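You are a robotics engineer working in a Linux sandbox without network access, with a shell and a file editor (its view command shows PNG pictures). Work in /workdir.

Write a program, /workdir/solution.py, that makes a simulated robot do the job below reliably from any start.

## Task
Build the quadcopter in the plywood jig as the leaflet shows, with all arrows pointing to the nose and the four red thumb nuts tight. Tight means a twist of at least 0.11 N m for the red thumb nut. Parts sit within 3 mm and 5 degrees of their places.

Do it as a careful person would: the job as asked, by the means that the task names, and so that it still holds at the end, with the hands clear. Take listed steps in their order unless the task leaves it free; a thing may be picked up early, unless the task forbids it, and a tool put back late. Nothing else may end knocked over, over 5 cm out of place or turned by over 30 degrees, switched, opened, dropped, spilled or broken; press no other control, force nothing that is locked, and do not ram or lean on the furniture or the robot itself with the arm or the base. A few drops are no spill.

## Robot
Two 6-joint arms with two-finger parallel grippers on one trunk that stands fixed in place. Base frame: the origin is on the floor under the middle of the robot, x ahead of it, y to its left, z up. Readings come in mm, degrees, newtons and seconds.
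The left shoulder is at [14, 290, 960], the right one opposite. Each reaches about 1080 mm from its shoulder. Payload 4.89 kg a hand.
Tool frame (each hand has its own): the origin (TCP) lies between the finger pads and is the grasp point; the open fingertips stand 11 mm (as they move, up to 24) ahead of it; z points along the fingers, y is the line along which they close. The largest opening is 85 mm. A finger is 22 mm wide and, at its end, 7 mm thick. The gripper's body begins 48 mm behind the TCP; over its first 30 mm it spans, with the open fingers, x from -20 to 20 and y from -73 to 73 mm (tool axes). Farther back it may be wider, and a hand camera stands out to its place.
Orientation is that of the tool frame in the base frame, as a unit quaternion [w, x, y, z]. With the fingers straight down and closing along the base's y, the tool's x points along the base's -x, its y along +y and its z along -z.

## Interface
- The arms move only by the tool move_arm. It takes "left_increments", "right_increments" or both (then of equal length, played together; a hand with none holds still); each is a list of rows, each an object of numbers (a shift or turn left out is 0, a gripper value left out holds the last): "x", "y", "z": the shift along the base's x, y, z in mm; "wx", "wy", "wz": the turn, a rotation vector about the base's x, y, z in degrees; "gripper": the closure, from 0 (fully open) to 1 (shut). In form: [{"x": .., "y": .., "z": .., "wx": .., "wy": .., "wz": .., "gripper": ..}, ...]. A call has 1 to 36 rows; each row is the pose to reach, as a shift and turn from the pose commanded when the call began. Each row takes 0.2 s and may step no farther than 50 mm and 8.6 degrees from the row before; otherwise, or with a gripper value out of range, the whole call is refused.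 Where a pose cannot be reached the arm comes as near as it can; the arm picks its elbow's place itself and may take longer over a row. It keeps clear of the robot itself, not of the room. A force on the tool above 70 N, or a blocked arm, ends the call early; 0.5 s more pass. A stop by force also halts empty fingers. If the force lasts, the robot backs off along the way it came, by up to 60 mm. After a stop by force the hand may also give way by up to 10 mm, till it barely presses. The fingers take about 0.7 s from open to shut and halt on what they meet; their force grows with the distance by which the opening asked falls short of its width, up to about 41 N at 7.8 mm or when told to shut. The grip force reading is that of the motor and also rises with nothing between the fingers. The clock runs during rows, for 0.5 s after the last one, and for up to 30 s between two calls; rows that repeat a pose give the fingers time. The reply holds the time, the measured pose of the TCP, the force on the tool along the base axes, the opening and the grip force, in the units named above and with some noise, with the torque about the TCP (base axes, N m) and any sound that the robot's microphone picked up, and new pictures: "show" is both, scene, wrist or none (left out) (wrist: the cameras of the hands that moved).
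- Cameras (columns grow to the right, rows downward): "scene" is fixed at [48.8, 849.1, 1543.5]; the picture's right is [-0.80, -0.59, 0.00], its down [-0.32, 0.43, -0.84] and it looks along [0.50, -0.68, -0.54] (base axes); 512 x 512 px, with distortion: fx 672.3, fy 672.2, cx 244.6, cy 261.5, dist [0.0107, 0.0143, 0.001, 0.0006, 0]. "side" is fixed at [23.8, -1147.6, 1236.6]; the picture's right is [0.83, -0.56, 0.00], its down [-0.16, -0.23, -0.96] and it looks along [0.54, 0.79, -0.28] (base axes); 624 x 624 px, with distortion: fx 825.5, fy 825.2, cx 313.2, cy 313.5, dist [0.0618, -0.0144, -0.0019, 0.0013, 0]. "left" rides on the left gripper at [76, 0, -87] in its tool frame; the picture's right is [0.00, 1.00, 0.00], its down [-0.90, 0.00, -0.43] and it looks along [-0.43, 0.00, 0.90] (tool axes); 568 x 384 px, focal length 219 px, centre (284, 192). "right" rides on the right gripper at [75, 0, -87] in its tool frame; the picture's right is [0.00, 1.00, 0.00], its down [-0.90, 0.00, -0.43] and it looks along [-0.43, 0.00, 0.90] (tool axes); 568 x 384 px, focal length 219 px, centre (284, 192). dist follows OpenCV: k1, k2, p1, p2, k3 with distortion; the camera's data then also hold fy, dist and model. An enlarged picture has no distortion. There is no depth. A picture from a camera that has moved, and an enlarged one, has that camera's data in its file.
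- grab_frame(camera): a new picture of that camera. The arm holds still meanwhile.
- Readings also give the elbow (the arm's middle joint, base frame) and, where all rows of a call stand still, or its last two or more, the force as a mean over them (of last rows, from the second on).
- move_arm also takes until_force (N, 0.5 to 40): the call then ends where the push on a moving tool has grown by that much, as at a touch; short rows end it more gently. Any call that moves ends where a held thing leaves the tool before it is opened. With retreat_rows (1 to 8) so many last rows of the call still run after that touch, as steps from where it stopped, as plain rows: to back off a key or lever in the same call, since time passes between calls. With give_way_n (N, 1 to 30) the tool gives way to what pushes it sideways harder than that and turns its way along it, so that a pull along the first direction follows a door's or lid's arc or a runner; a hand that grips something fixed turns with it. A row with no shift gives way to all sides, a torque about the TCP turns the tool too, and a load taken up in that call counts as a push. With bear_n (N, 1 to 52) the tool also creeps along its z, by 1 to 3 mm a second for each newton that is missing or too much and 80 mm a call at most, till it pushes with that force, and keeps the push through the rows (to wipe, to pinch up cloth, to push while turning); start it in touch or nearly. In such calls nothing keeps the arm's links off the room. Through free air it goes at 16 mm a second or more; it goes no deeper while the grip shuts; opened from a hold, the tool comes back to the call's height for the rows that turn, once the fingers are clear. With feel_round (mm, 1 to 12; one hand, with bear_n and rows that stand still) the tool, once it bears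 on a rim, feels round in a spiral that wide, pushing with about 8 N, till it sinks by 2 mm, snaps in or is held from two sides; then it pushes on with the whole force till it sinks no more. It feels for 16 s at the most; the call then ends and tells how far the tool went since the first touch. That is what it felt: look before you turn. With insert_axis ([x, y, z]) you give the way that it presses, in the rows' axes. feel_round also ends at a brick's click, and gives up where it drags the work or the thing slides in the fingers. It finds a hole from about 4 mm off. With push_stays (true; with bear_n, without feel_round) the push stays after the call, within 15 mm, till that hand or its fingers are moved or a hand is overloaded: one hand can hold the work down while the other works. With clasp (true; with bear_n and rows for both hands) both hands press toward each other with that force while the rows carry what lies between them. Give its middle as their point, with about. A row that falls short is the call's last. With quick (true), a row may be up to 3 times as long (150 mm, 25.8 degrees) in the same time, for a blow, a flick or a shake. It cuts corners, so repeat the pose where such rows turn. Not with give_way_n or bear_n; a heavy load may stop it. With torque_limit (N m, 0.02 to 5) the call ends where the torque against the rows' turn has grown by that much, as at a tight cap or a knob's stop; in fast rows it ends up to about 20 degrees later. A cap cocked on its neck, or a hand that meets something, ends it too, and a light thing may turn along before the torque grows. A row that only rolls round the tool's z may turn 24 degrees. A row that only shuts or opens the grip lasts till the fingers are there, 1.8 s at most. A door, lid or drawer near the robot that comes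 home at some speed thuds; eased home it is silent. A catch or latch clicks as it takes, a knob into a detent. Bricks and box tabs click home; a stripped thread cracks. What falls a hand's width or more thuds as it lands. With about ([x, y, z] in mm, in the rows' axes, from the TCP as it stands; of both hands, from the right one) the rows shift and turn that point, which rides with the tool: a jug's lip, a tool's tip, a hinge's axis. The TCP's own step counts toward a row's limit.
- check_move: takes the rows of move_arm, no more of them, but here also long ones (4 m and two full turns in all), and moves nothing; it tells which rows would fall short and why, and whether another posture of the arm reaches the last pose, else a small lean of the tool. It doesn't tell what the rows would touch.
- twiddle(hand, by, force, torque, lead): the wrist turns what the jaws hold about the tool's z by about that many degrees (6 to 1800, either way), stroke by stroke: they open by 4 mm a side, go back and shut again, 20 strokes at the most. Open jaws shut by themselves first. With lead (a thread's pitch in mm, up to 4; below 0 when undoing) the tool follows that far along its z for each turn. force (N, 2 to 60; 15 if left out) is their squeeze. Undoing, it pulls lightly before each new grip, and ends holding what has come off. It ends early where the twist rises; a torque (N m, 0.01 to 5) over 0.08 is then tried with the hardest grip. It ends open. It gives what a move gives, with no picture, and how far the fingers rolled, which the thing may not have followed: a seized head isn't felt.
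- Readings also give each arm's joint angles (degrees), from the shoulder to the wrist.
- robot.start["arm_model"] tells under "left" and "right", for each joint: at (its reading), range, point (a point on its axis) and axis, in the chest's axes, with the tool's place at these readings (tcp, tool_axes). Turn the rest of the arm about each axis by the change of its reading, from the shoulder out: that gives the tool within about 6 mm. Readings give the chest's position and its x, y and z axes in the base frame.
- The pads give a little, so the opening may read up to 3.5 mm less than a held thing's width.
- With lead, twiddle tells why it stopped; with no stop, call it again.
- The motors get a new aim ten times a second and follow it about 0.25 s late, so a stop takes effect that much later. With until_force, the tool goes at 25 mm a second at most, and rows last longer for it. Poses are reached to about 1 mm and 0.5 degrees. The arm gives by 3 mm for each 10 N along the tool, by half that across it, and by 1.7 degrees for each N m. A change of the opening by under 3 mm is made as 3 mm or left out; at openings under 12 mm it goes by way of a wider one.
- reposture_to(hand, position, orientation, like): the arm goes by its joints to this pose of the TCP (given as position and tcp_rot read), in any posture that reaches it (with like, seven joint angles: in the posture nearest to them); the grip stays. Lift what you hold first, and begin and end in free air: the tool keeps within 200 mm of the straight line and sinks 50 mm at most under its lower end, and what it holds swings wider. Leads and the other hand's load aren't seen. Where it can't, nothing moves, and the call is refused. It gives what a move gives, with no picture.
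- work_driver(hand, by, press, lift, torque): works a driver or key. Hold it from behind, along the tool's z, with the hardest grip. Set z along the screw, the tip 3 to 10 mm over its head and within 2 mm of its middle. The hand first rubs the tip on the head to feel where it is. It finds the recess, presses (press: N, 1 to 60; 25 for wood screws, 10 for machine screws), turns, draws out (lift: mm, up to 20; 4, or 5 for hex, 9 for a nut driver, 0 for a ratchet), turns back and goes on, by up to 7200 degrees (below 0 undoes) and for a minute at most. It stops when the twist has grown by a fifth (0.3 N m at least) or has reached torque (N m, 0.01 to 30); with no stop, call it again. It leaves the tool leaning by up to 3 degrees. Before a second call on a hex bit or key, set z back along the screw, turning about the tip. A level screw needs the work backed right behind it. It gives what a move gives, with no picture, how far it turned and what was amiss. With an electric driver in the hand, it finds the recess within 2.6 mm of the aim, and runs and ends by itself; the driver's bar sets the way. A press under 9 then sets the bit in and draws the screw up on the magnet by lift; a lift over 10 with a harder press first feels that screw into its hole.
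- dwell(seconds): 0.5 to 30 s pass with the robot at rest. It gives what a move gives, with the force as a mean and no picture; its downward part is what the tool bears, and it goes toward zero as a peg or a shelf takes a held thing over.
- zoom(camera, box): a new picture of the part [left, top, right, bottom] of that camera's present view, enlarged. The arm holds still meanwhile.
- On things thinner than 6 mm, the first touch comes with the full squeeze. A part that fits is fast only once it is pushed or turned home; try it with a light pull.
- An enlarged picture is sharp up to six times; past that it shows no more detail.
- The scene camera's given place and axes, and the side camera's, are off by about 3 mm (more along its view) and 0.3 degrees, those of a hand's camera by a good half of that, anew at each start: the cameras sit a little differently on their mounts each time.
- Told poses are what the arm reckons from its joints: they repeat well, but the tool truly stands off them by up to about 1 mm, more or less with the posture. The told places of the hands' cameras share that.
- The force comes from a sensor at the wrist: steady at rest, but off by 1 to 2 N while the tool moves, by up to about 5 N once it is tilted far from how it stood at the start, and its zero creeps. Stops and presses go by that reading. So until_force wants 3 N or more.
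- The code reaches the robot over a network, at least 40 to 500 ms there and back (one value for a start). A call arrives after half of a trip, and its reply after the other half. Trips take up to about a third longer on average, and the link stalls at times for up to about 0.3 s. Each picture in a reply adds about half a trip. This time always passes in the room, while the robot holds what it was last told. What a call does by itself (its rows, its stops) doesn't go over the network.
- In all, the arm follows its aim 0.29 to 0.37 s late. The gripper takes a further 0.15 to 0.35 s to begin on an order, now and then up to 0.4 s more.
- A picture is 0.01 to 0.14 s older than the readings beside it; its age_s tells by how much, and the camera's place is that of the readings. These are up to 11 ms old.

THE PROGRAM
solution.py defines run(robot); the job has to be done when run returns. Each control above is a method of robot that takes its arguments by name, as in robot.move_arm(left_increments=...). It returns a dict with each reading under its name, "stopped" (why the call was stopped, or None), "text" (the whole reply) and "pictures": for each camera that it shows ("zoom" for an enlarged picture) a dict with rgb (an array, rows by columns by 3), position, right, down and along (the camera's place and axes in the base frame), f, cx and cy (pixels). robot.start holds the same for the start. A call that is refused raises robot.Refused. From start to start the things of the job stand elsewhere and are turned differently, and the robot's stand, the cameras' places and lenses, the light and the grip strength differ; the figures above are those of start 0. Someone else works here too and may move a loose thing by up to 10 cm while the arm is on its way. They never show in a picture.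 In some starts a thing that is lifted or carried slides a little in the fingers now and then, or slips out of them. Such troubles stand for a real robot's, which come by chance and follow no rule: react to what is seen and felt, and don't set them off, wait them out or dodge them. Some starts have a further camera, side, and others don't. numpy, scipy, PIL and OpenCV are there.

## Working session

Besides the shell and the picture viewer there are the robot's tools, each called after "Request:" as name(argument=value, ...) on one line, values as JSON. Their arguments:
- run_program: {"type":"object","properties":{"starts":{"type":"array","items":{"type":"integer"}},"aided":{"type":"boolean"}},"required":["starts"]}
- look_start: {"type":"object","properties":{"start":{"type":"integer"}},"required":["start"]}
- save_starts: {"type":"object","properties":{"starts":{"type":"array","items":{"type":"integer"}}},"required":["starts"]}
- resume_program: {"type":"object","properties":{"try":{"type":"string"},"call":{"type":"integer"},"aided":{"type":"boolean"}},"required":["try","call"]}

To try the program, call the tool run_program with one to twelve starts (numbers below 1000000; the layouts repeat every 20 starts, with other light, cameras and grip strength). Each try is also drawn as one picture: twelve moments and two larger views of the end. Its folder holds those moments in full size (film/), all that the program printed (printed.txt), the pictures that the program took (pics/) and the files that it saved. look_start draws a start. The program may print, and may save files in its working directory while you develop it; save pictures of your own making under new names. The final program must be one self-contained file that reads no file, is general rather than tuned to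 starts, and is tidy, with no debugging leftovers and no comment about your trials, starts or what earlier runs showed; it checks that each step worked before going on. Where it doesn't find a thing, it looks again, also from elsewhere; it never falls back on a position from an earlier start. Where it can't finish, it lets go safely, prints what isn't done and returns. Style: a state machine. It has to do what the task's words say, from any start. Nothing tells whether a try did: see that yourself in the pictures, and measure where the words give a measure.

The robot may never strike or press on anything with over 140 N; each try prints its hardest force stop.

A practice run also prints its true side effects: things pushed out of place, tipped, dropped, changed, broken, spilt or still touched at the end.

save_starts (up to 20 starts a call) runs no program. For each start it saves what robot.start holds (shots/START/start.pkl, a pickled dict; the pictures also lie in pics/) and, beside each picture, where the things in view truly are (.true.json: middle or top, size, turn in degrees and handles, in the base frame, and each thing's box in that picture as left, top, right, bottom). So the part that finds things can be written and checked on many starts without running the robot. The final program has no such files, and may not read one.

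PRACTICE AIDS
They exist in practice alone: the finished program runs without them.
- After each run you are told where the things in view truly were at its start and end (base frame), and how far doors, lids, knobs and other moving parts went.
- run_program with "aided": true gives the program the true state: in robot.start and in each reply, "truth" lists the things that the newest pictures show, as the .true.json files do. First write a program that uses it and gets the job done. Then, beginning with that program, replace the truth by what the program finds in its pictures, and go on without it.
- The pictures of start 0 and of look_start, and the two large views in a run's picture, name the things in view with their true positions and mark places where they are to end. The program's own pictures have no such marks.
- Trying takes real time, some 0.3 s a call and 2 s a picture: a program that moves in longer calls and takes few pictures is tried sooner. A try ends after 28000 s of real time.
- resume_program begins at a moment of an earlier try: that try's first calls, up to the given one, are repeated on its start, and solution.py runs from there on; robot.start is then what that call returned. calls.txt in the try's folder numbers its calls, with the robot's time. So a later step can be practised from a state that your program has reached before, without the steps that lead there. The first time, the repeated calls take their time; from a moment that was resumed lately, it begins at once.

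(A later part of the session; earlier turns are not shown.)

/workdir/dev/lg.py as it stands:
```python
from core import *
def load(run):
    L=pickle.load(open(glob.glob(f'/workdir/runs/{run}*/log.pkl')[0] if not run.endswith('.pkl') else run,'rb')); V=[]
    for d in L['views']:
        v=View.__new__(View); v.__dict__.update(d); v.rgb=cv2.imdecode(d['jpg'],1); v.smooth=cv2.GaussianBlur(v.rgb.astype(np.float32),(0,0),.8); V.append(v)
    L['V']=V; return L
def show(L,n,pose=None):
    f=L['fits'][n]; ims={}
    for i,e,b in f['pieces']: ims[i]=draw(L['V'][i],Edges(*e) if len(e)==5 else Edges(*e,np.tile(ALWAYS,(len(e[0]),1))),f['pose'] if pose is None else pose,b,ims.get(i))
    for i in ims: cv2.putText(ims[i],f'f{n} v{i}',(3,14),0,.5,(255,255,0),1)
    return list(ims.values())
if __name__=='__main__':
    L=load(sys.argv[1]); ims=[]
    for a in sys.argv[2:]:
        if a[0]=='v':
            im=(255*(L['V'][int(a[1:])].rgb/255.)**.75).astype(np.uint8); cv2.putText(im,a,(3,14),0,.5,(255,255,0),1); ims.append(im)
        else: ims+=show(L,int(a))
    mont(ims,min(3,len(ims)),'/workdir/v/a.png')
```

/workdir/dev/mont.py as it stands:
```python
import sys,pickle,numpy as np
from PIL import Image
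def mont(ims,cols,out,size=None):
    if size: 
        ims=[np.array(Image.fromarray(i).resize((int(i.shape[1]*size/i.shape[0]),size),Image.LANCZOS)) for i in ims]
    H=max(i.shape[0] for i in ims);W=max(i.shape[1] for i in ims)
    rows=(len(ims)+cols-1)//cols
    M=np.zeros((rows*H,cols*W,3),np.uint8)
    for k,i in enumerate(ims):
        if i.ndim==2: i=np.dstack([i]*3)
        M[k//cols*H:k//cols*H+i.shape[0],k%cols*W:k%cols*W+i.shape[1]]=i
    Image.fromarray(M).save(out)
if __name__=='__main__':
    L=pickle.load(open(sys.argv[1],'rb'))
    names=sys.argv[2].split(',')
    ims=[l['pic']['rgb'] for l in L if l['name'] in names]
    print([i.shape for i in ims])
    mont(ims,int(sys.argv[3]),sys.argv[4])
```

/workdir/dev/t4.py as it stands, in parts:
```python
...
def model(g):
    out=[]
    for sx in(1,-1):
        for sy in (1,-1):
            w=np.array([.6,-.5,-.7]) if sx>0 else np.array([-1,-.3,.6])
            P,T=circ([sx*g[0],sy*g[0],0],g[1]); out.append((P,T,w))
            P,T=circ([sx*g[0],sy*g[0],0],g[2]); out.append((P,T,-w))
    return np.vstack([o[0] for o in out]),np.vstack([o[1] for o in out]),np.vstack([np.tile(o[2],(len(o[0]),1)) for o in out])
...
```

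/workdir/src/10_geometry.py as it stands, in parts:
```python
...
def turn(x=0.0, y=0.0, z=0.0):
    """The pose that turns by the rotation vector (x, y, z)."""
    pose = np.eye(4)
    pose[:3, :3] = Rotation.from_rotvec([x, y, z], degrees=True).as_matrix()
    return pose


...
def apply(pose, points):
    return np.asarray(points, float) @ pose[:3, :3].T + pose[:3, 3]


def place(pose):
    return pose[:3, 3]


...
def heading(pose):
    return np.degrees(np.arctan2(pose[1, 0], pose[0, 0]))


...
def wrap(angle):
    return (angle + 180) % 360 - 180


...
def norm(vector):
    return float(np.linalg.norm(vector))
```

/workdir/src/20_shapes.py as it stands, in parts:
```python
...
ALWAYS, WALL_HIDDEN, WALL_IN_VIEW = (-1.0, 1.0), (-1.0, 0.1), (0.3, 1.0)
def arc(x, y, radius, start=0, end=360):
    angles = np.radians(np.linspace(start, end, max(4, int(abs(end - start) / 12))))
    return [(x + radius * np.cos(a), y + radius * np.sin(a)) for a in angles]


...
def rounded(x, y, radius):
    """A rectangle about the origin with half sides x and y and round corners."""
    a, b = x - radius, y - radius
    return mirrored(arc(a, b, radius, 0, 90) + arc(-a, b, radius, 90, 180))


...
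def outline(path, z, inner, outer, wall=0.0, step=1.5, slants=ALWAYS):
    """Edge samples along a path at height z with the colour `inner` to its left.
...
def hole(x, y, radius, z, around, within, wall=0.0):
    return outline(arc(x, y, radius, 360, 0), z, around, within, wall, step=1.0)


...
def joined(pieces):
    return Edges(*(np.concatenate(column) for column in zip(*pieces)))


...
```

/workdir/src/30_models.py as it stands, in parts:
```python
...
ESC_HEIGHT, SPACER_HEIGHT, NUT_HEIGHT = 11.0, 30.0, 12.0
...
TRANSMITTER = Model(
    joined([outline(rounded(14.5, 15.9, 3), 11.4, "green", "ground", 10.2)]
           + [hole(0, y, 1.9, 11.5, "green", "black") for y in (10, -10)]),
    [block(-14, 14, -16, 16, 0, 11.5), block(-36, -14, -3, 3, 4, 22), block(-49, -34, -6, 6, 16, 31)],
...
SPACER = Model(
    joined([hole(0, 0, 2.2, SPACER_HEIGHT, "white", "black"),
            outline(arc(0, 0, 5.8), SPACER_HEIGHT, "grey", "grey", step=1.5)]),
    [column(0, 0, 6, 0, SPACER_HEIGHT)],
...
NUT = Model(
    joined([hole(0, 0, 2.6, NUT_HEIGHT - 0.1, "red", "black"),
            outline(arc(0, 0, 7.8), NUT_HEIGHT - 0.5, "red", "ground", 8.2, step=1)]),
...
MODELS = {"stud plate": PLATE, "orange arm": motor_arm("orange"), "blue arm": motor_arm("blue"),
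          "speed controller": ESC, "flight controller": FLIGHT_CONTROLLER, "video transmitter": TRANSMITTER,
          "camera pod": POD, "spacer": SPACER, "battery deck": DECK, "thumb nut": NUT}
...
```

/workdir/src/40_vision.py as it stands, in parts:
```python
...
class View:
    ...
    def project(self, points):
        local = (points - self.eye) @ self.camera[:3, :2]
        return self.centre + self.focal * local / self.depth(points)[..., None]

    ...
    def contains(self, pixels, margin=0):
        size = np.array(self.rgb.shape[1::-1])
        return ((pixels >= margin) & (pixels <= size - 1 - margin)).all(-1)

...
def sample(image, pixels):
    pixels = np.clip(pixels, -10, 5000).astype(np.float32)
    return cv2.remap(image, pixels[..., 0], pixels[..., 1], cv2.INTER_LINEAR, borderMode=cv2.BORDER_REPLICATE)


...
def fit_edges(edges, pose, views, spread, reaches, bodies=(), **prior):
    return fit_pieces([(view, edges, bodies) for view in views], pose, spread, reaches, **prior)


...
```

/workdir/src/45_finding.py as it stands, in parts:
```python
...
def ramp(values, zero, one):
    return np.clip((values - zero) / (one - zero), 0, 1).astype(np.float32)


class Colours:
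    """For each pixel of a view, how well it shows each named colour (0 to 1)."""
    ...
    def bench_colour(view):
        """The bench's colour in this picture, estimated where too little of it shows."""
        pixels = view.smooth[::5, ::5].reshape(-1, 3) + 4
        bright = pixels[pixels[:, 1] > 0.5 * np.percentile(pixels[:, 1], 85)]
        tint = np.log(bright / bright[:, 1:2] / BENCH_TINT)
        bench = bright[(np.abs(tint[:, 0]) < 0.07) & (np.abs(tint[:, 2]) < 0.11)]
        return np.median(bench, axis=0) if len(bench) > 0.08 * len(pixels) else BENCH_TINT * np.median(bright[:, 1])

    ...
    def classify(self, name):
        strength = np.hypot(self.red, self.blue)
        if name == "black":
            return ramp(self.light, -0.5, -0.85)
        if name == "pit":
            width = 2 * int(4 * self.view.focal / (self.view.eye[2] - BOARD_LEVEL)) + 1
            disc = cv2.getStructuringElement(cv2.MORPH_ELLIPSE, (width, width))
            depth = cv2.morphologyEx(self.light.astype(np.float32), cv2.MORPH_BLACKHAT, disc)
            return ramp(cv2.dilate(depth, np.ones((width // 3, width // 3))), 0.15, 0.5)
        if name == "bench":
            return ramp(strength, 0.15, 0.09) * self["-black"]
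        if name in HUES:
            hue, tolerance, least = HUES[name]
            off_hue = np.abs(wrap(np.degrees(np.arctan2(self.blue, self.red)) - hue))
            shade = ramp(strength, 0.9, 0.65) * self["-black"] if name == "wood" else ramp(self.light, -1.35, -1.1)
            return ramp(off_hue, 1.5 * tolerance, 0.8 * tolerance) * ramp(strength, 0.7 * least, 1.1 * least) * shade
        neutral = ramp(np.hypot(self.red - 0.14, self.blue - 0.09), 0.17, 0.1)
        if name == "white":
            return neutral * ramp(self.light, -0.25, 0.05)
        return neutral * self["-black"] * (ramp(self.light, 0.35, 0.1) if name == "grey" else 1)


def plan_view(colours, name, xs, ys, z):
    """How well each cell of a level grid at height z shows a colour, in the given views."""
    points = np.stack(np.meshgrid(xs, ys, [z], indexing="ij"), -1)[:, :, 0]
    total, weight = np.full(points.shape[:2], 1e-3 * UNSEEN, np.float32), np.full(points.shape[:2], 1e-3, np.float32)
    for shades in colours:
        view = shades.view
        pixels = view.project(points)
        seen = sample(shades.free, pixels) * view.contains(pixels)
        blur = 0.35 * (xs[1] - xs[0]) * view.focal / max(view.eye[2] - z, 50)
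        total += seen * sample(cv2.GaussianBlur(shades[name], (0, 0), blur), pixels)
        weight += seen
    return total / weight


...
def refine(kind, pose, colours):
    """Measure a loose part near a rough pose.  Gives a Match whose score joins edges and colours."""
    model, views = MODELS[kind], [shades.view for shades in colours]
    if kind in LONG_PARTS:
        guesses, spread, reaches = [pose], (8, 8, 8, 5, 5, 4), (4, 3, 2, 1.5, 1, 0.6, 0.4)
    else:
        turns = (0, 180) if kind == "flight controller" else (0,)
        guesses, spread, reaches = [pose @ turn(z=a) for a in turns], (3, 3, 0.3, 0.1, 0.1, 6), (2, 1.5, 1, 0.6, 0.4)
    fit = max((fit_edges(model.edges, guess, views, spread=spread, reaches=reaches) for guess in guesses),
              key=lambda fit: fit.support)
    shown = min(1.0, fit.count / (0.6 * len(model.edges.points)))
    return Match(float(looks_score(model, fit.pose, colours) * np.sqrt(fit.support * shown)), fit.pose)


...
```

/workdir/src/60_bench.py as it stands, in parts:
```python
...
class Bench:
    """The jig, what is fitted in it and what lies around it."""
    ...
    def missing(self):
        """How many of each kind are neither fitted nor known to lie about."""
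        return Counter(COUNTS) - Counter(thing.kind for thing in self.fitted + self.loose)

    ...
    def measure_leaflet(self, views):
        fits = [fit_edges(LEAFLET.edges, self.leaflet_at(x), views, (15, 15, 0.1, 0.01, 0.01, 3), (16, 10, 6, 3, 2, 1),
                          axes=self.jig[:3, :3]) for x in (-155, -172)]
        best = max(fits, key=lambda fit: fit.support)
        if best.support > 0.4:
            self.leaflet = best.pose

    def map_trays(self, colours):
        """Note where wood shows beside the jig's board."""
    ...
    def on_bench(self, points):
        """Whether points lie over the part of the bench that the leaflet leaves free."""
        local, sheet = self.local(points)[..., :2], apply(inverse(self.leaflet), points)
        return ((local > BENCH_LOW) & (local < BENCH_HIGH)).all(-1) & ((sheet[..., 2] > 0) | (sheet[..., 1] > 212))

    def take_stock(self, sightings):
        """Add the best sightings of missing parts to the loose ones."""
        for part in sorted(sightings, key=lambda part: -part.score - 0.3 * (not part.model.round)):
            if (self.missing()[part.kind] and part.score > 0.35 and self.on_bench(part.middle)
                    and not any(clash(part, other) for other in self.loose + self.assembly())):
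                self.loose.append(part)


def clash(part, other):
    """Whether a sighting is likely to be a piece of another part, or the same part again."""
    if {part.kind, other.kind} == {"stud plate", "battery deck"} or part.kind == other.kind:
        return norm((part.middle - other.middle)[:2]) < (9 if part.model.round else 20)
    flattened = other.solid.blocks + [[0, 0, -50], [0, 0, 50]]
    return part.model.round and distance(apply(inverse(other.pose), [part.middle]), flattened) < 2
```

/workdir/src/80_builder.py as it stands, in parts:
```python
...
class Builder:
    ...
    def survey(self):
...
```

View /workdir/v/a.png

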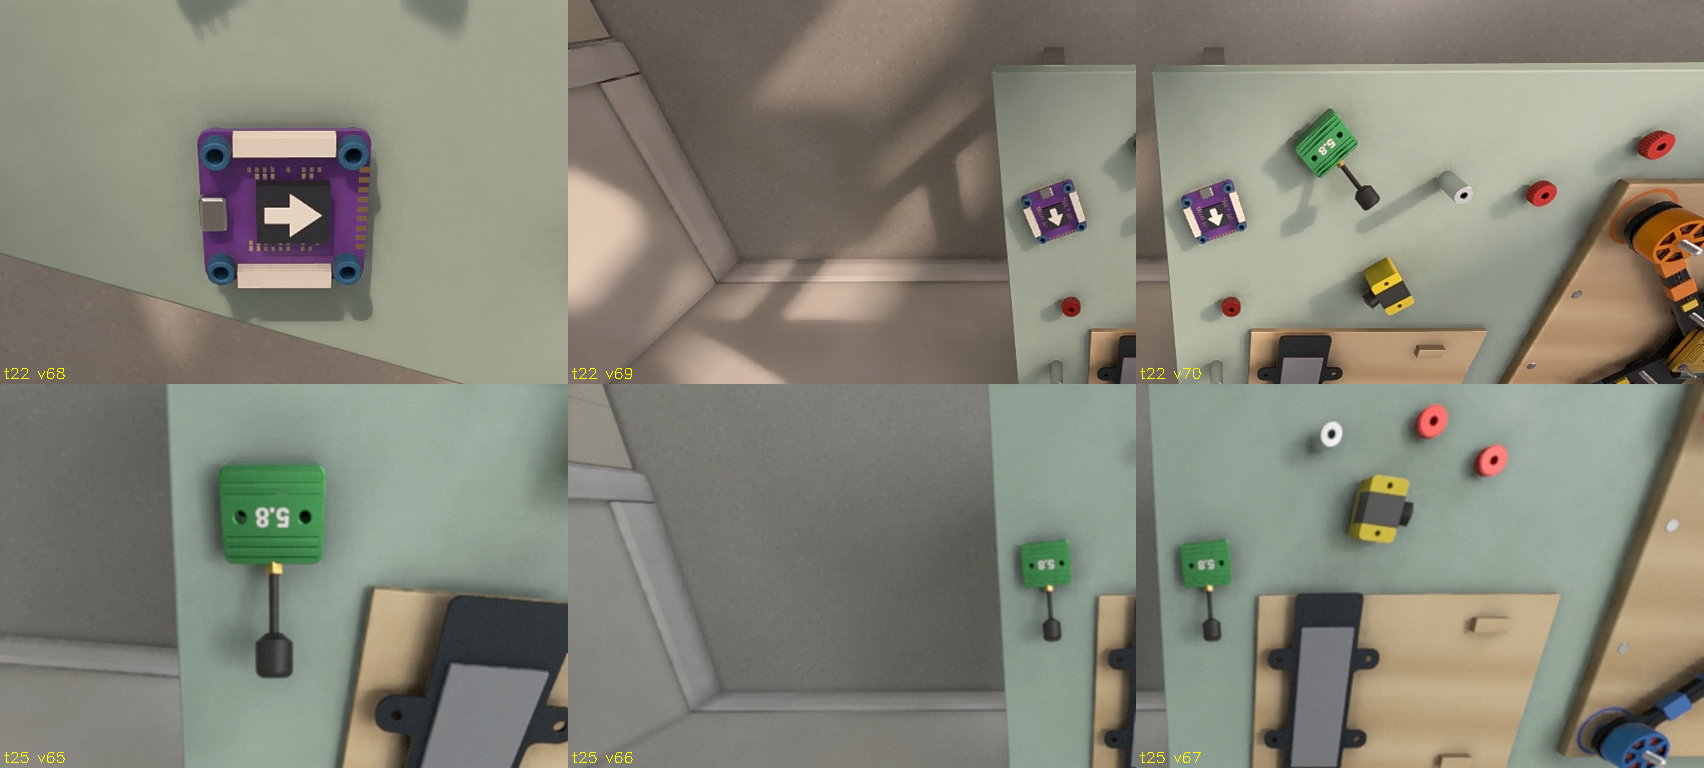

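```bash
cd /workdir && python - <<'E'
import re
p='src/30_models.py'; s=open(p).read()
s=s.replace('''    joined([outline(rounded(14.5, 15.9, 3), 11.4, "green", "ground", 10.2)]
           + [hole(0, y, 1.9, 11.5, "green", "black") for y in (10, -10)]),''','''    joined([outline(rounded(14.15, 15.9, 3), 11.1, "green", "ground", 10.3)]
           + [hole(0, y, 1.93, 11.15, "green", "black") for y in (10, -10)]
           + [outline([(x + 0.3 * way, -14 * way), (x + 0.3 * way, 14 * way)], 12.8, "green", "black", step=3, slants=WALL_IN_VIEW)
              for x in (-12.05, -9.05, -6.05, 6.05, 9.05, 12.05) for way in (1, -1)]),''')
s=s.replace('hole(0, 0, 2.2, SPACER_HEIGHT','hole(0, 0, 2.26, SPACER_HEIGHT').replace('outline(arc(0, 0, 5.8), SPACER_HEIGHT','outline(arc(0, 0, 5.95), SPACER_HEIGHT')
s=s.replace('hole(0, 0, 2.6, NUT_HEIGHT','hole(0, 0, 2.67, NUT_HEIGHT')
open(p,'w').write(s)
E
cat truth_list.py | head -20; sed -n 1,40p dev/t31.py; cat > dev/t43.py <<'E'
from lg import *
L=load('018_start22')
for i,px in ((68,[(280,143),(280,275),(290,215),(100,100)]),(70,[(72,218),(53,222),(100,205),(326,190)])):
    c=Colours(L['V'][i]); print(Colours.bench_colour(L['V'][i]))
    for x,y in px: print(i,L['V'][i].smooth[y,x],c.red[y,x],c.blue[y,x],c.light[y,x])
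E
cd dev; python t43.py
```

```text
import json,glob,pickle,sys
def truth(s):
    T={}
    for f in glob.glob(f'shots/{s}/pics/*.true.json'):
        for t in json.load(open(f))['things']:
            T[(t['name'],tuple(t['centre']))]=t
    return [T[k] for k in sorted(T)]
if __name__=='__main__':
  for s in range(20):
    st=pickle.load(open(f'shots/{s}/start.pkl','rb'))
    print('== start',s,st['left_position'],st['right_position'],list(st['pictures']), st['pictures']['left']['f'], st['pictures']['right']['f'])
    for t in truth(s):
        print('   ',t['name'][:14].ljust(14),[int(c) for c in t['centre']],int(t['yaw']),t['tilt'],t['foot_top_z'], {k:v for k,v in t.items() if k not in('name','centre','size','yaw','tilt','foot_top_z','box')} or '')
from core import *
PO=pickle.load(open('dev/poses.pkl','rb'))
E=joined([outline([(0,-212),(0,212)],0,'white','ground',step=6),outline([(0,212),(-200,212)],0,'white','ground',step=3)])
E=E._replace(contrast=np.tile(unit([1,0.0,0.6]),(len(E.points),1)))
ims=[]
for s in range(20):
    J=PO[s][0][1]; vs=survey(s)
    g=J@shift(-152,-60,-12)@turn(y=68.5)
    f=fit_edges(E,g,vs,spread=(15,15,.1,.01,2,3),reaches=(20,12,6,3,2,1),axes=J[:3,:3])
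    L=inverse(J)@f.pose
    print(s,round(f.support,2),f.count,apply(L,[[0,-212,0],[0,212,0]]).round().tolist(),round(lean(L),1))
[117.69 136.06 124.5 ]
68 [210.67 184.37 161.18] 0.27569630758585084 -0.042555726607420796 0.600998431369582
68 [206.98 179.9  157.19] 0.2823792092775402 -0.04295918480026967 0.5836608858862191
68 [223.47 197.57 177.83] 0.2659316432652766 -0.014194092919835088 0.6589355826137894
68 [126.13 129.26 109.64] 0.12124113236933198 -0.07040043233727517 0.10041025399243728
[118.38 136.85 125.22]
70 [102.62  93.88  87.97] 0.23061634316632532 0.02655544526541692 -0.10457106426431403
70 [212.55 191.99 171.74] 0.24480270634867923 -0.020221481869183267 0.6039347537399059
70 [244.13 218.02 193.3 ] 0.2562164823486878 -0.02921219397529573 0.7400751953040859
70 [199.92 190.32 188.81] 0.19323410024226723 0.08100152475841854 0.5438473235723774
```

```bash
cd /workdir && python - <<'E'
p='src/45_finding.py'; s=open(p).read()
old=s[s.index('        neutral = ramp(np.hypot(self.red - 0.14'):s.index('def plan_view')]
new='''        # Sunlight shifts all colours toward warm, so a neutral one is mostly told by having no green in it.
        pink, warm = 0.68 * self.red + 0.73 * self.blue, 0.73 * self.red - 0.68 * self.blue
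        neutral = ramp(np.hypot(pink - 0.16, 0.5 * (warm - 0.08)), 0.16, 0.09)
        if name == "white":
            return neutral * ramp(self.light, -0.25, 0.05)
        return neutral * self["-black"] * (ramp(self.light, 0.35, 0.1) if name == "grey" else 1)


'''
s=s.replace(old,new)
s=s.replace('''        if name == "bench":
            return ramp(strength, 0.15, 0.09) * self["-black"]
''','')
s=s.replace('''        guesses, spread, reaches = [pose @ turn(z=a) for a in turns], (3, 3, 0.3, 0.1, 0.1, 6), (2, 1.5, 1, 0.6, 0.4)
    fit = max((fit_edges(model.edges, guess, views, spread=spread, reaches=reaches) for guess in guesses),
              key=lambda fit: fit.support)''','''        guesses, spread, reaches = [pose @ turn(z=a) for a in turns], (3, 3, 0.3, 0.1, 0.1, 6), (2, 1.5, 1, 0.6, 0.4)
    fit = max((fit_edges(model.edges, guess, views, spread, (*lead_in, *reaches))
               for guess in guesses for lead_in in ((), (6, 4.5, 3))), key=lambda fit: fit.support)''')
open(p,'w').write(s)
E
cat > dev/reg.py <<'E'
# detection regression over logged surveys
from lg import *
from multiprocessing import Pool
cv2.setNumThreads(1)
PO=pickle.load(open('/workdir/dev/poses.pkl','rb'))
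def data(s):
    if isinstance(s,int): return PO[s][0][1],survey(s),[(k,p) for k,p,*_ in PO[s][1:]]
    L=load(s); st=L['states'][0]; return st['jig'],[v for v in L['V'] if v.state=='survey'],[(k,p) for k,p,_ in st['loose']]
def one(s):
    J,V,T=data(s); B=Bench(J); S=[]; t0=time.process_time()
    for i in range(0,len(V),2):
        S+=sight(MODELS,[Colours(v) for v in V[i:i+2]],B)
    B.measure_leaflet(V); B.map_trays(V); B.take_stock(S)
    out=f'{s} cpu {time.process_time()-t0:.0f} miss {dict(B.missing())} min '
    low=sorted(B.loose,key=lambda p:p.score)[:3]; out+=' '.join(f'{p.kind}:{p.score:.2f}' for p in low)
    for p in B.loose:
        d=min([(norm((place(q)-place(p.pose))[:2]),abs(wrap(heading(q)-heading(p.pose)))) for k,q in T if k==p.kind] or [(999,0)])
        if d[0]>3 and not (p.kind=='battery deck' and d[0]<4) or (d[1]>5 and not p.model.round and p.kind!='battery deck'): out+=f'\n     OFF {p.kind} {p.score:.2f} {np.round(d,1)} {place(p.pose).round()}'
    false=[p for p in S if p.score>.3 and B.on_bench(p.middle) and not any(clash(p,o) for o in B.loose)]
    out+='  | false '+' '.join(f'{p.kind}:{p.score:.2f}' for p in sorted(false,key=lambda p:-p.score)[:3])
    return out
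if __name__=='__main__':
    todo=[int(a) if a.isdigit() and len(a)<3 else a for a in sys.argv[1:]] or list(range(20))+['018_start'+s for s in '20 22 23 24 25 28 31'.split()]
    for o in Pool(2).imap(one,todo): print(o,flush=True)
E
python -c "
import pickle
PO=pickle.load(open('/workdir/dev/poses.pkl','rb')); print([(x[0],len(x)) for x in PO[0]])"
```

```text
[('jig', 3), ('battery deck', 3), ('blue arm', 3), ('blue arm', 3), ('camera pod', 3), ('flight controller', 3), ('spacer', 3), ('spacer', 3), ('spacer', 3), ('spacer', 3), ('orange arm', 3), ('orange arm', 3), ('thumb nut', 3), ('thumb nut', 3), ('speed controller', 3), ('stud plate', 3), ('video transmitter', 3)]
```

```bash
cd /workdir && grep -h "text" runs/01[0-8]*/debug.txt | grep -v "fingers rolled" | cut -c1-330 | sed 's/^\[[^]]*\] *//' | sort | uniq -c | sort -rn | head; cat > dev/t44.py <<'E'
from core import *
PO=pickle.load(open('/workdir/dev/poses.pkl','rb'))
ims=[]
for s in map(int,sys.argv[1:]):
    J=PO[s][0][1]; V=survey(s)
    xs,ys=np.arange(-345,215,1.3),np.arange(-520,470,1.3)
    P=apply(J,np.stack(np.meshgrid(xs,ys,[-6],indexing='ij'),-1)[:,:,0])
    best=np.full(P.shape[:2],1e9); im=np.zeros((*P.shape[:2],3),np.uint8)
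    for v in V:
        px=v.project(P); d=np.linalg.norm(P-v.eye,axis=2)+1e9*~v.contains(px,2)
        m=d<best; best[m]=d[m]; im[m]=sample(v.rgb,px)[m]
    im=(255*(im/255.)**.75).astype(np.uint8)
    for y in range(-500,470,100): cv2.putText(im,str(y),(int((y+520)/1.3),12),0,.4,(255,255,0),1)
    for x in range(-300,215,100): cv2.putText(im,str(x),(0,int((x+345)/1.3)),0,.4,(255,255,0),1)
    cv2.putText(im,f'L{s}',(700,420),0,.6,(255,255,0),2); ims.append(im)
mont(ims,2,'/workdir/v/a.png')
E
cd dev && python t44.py 1 6 12 17
```

```text
     10 text right hand out of reach, approached as far as the arm can: row 1 (row 1: joint 6 at its end (1 is at the shoulder); short by 1.0 mm and 6.0 degrees)
      1 {'stopped': None, 'text': 'left hand would fall short: row 2 (row 2: joint 3 at its end (1 is at the shoulder); short by 268.0 mm and 0.0 degrees; no clear posture reaches the last pose from here)', 'left hand would fall short': 'row 2 (row 2: joint 3 at its end (1 is at the shoulder); short by 268.0 mm and 0.0 degrees; no clear
      1 text stopped in row 34 (right hand): the force on the tool changed by as much as was asked; the commanded pose now lies on the row's line, as far along as the tool got
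      1 text stopped in row 32 (right hand): the force on the tool changed by as much as was asked; the commanded pose now lies on the row's line, as far along as the tool got
      1 text stopped in row 31 (right hand): the force on the tool changed by as much as was asked; the commanded pose now lies on the row's line, as far along as the tool got
```

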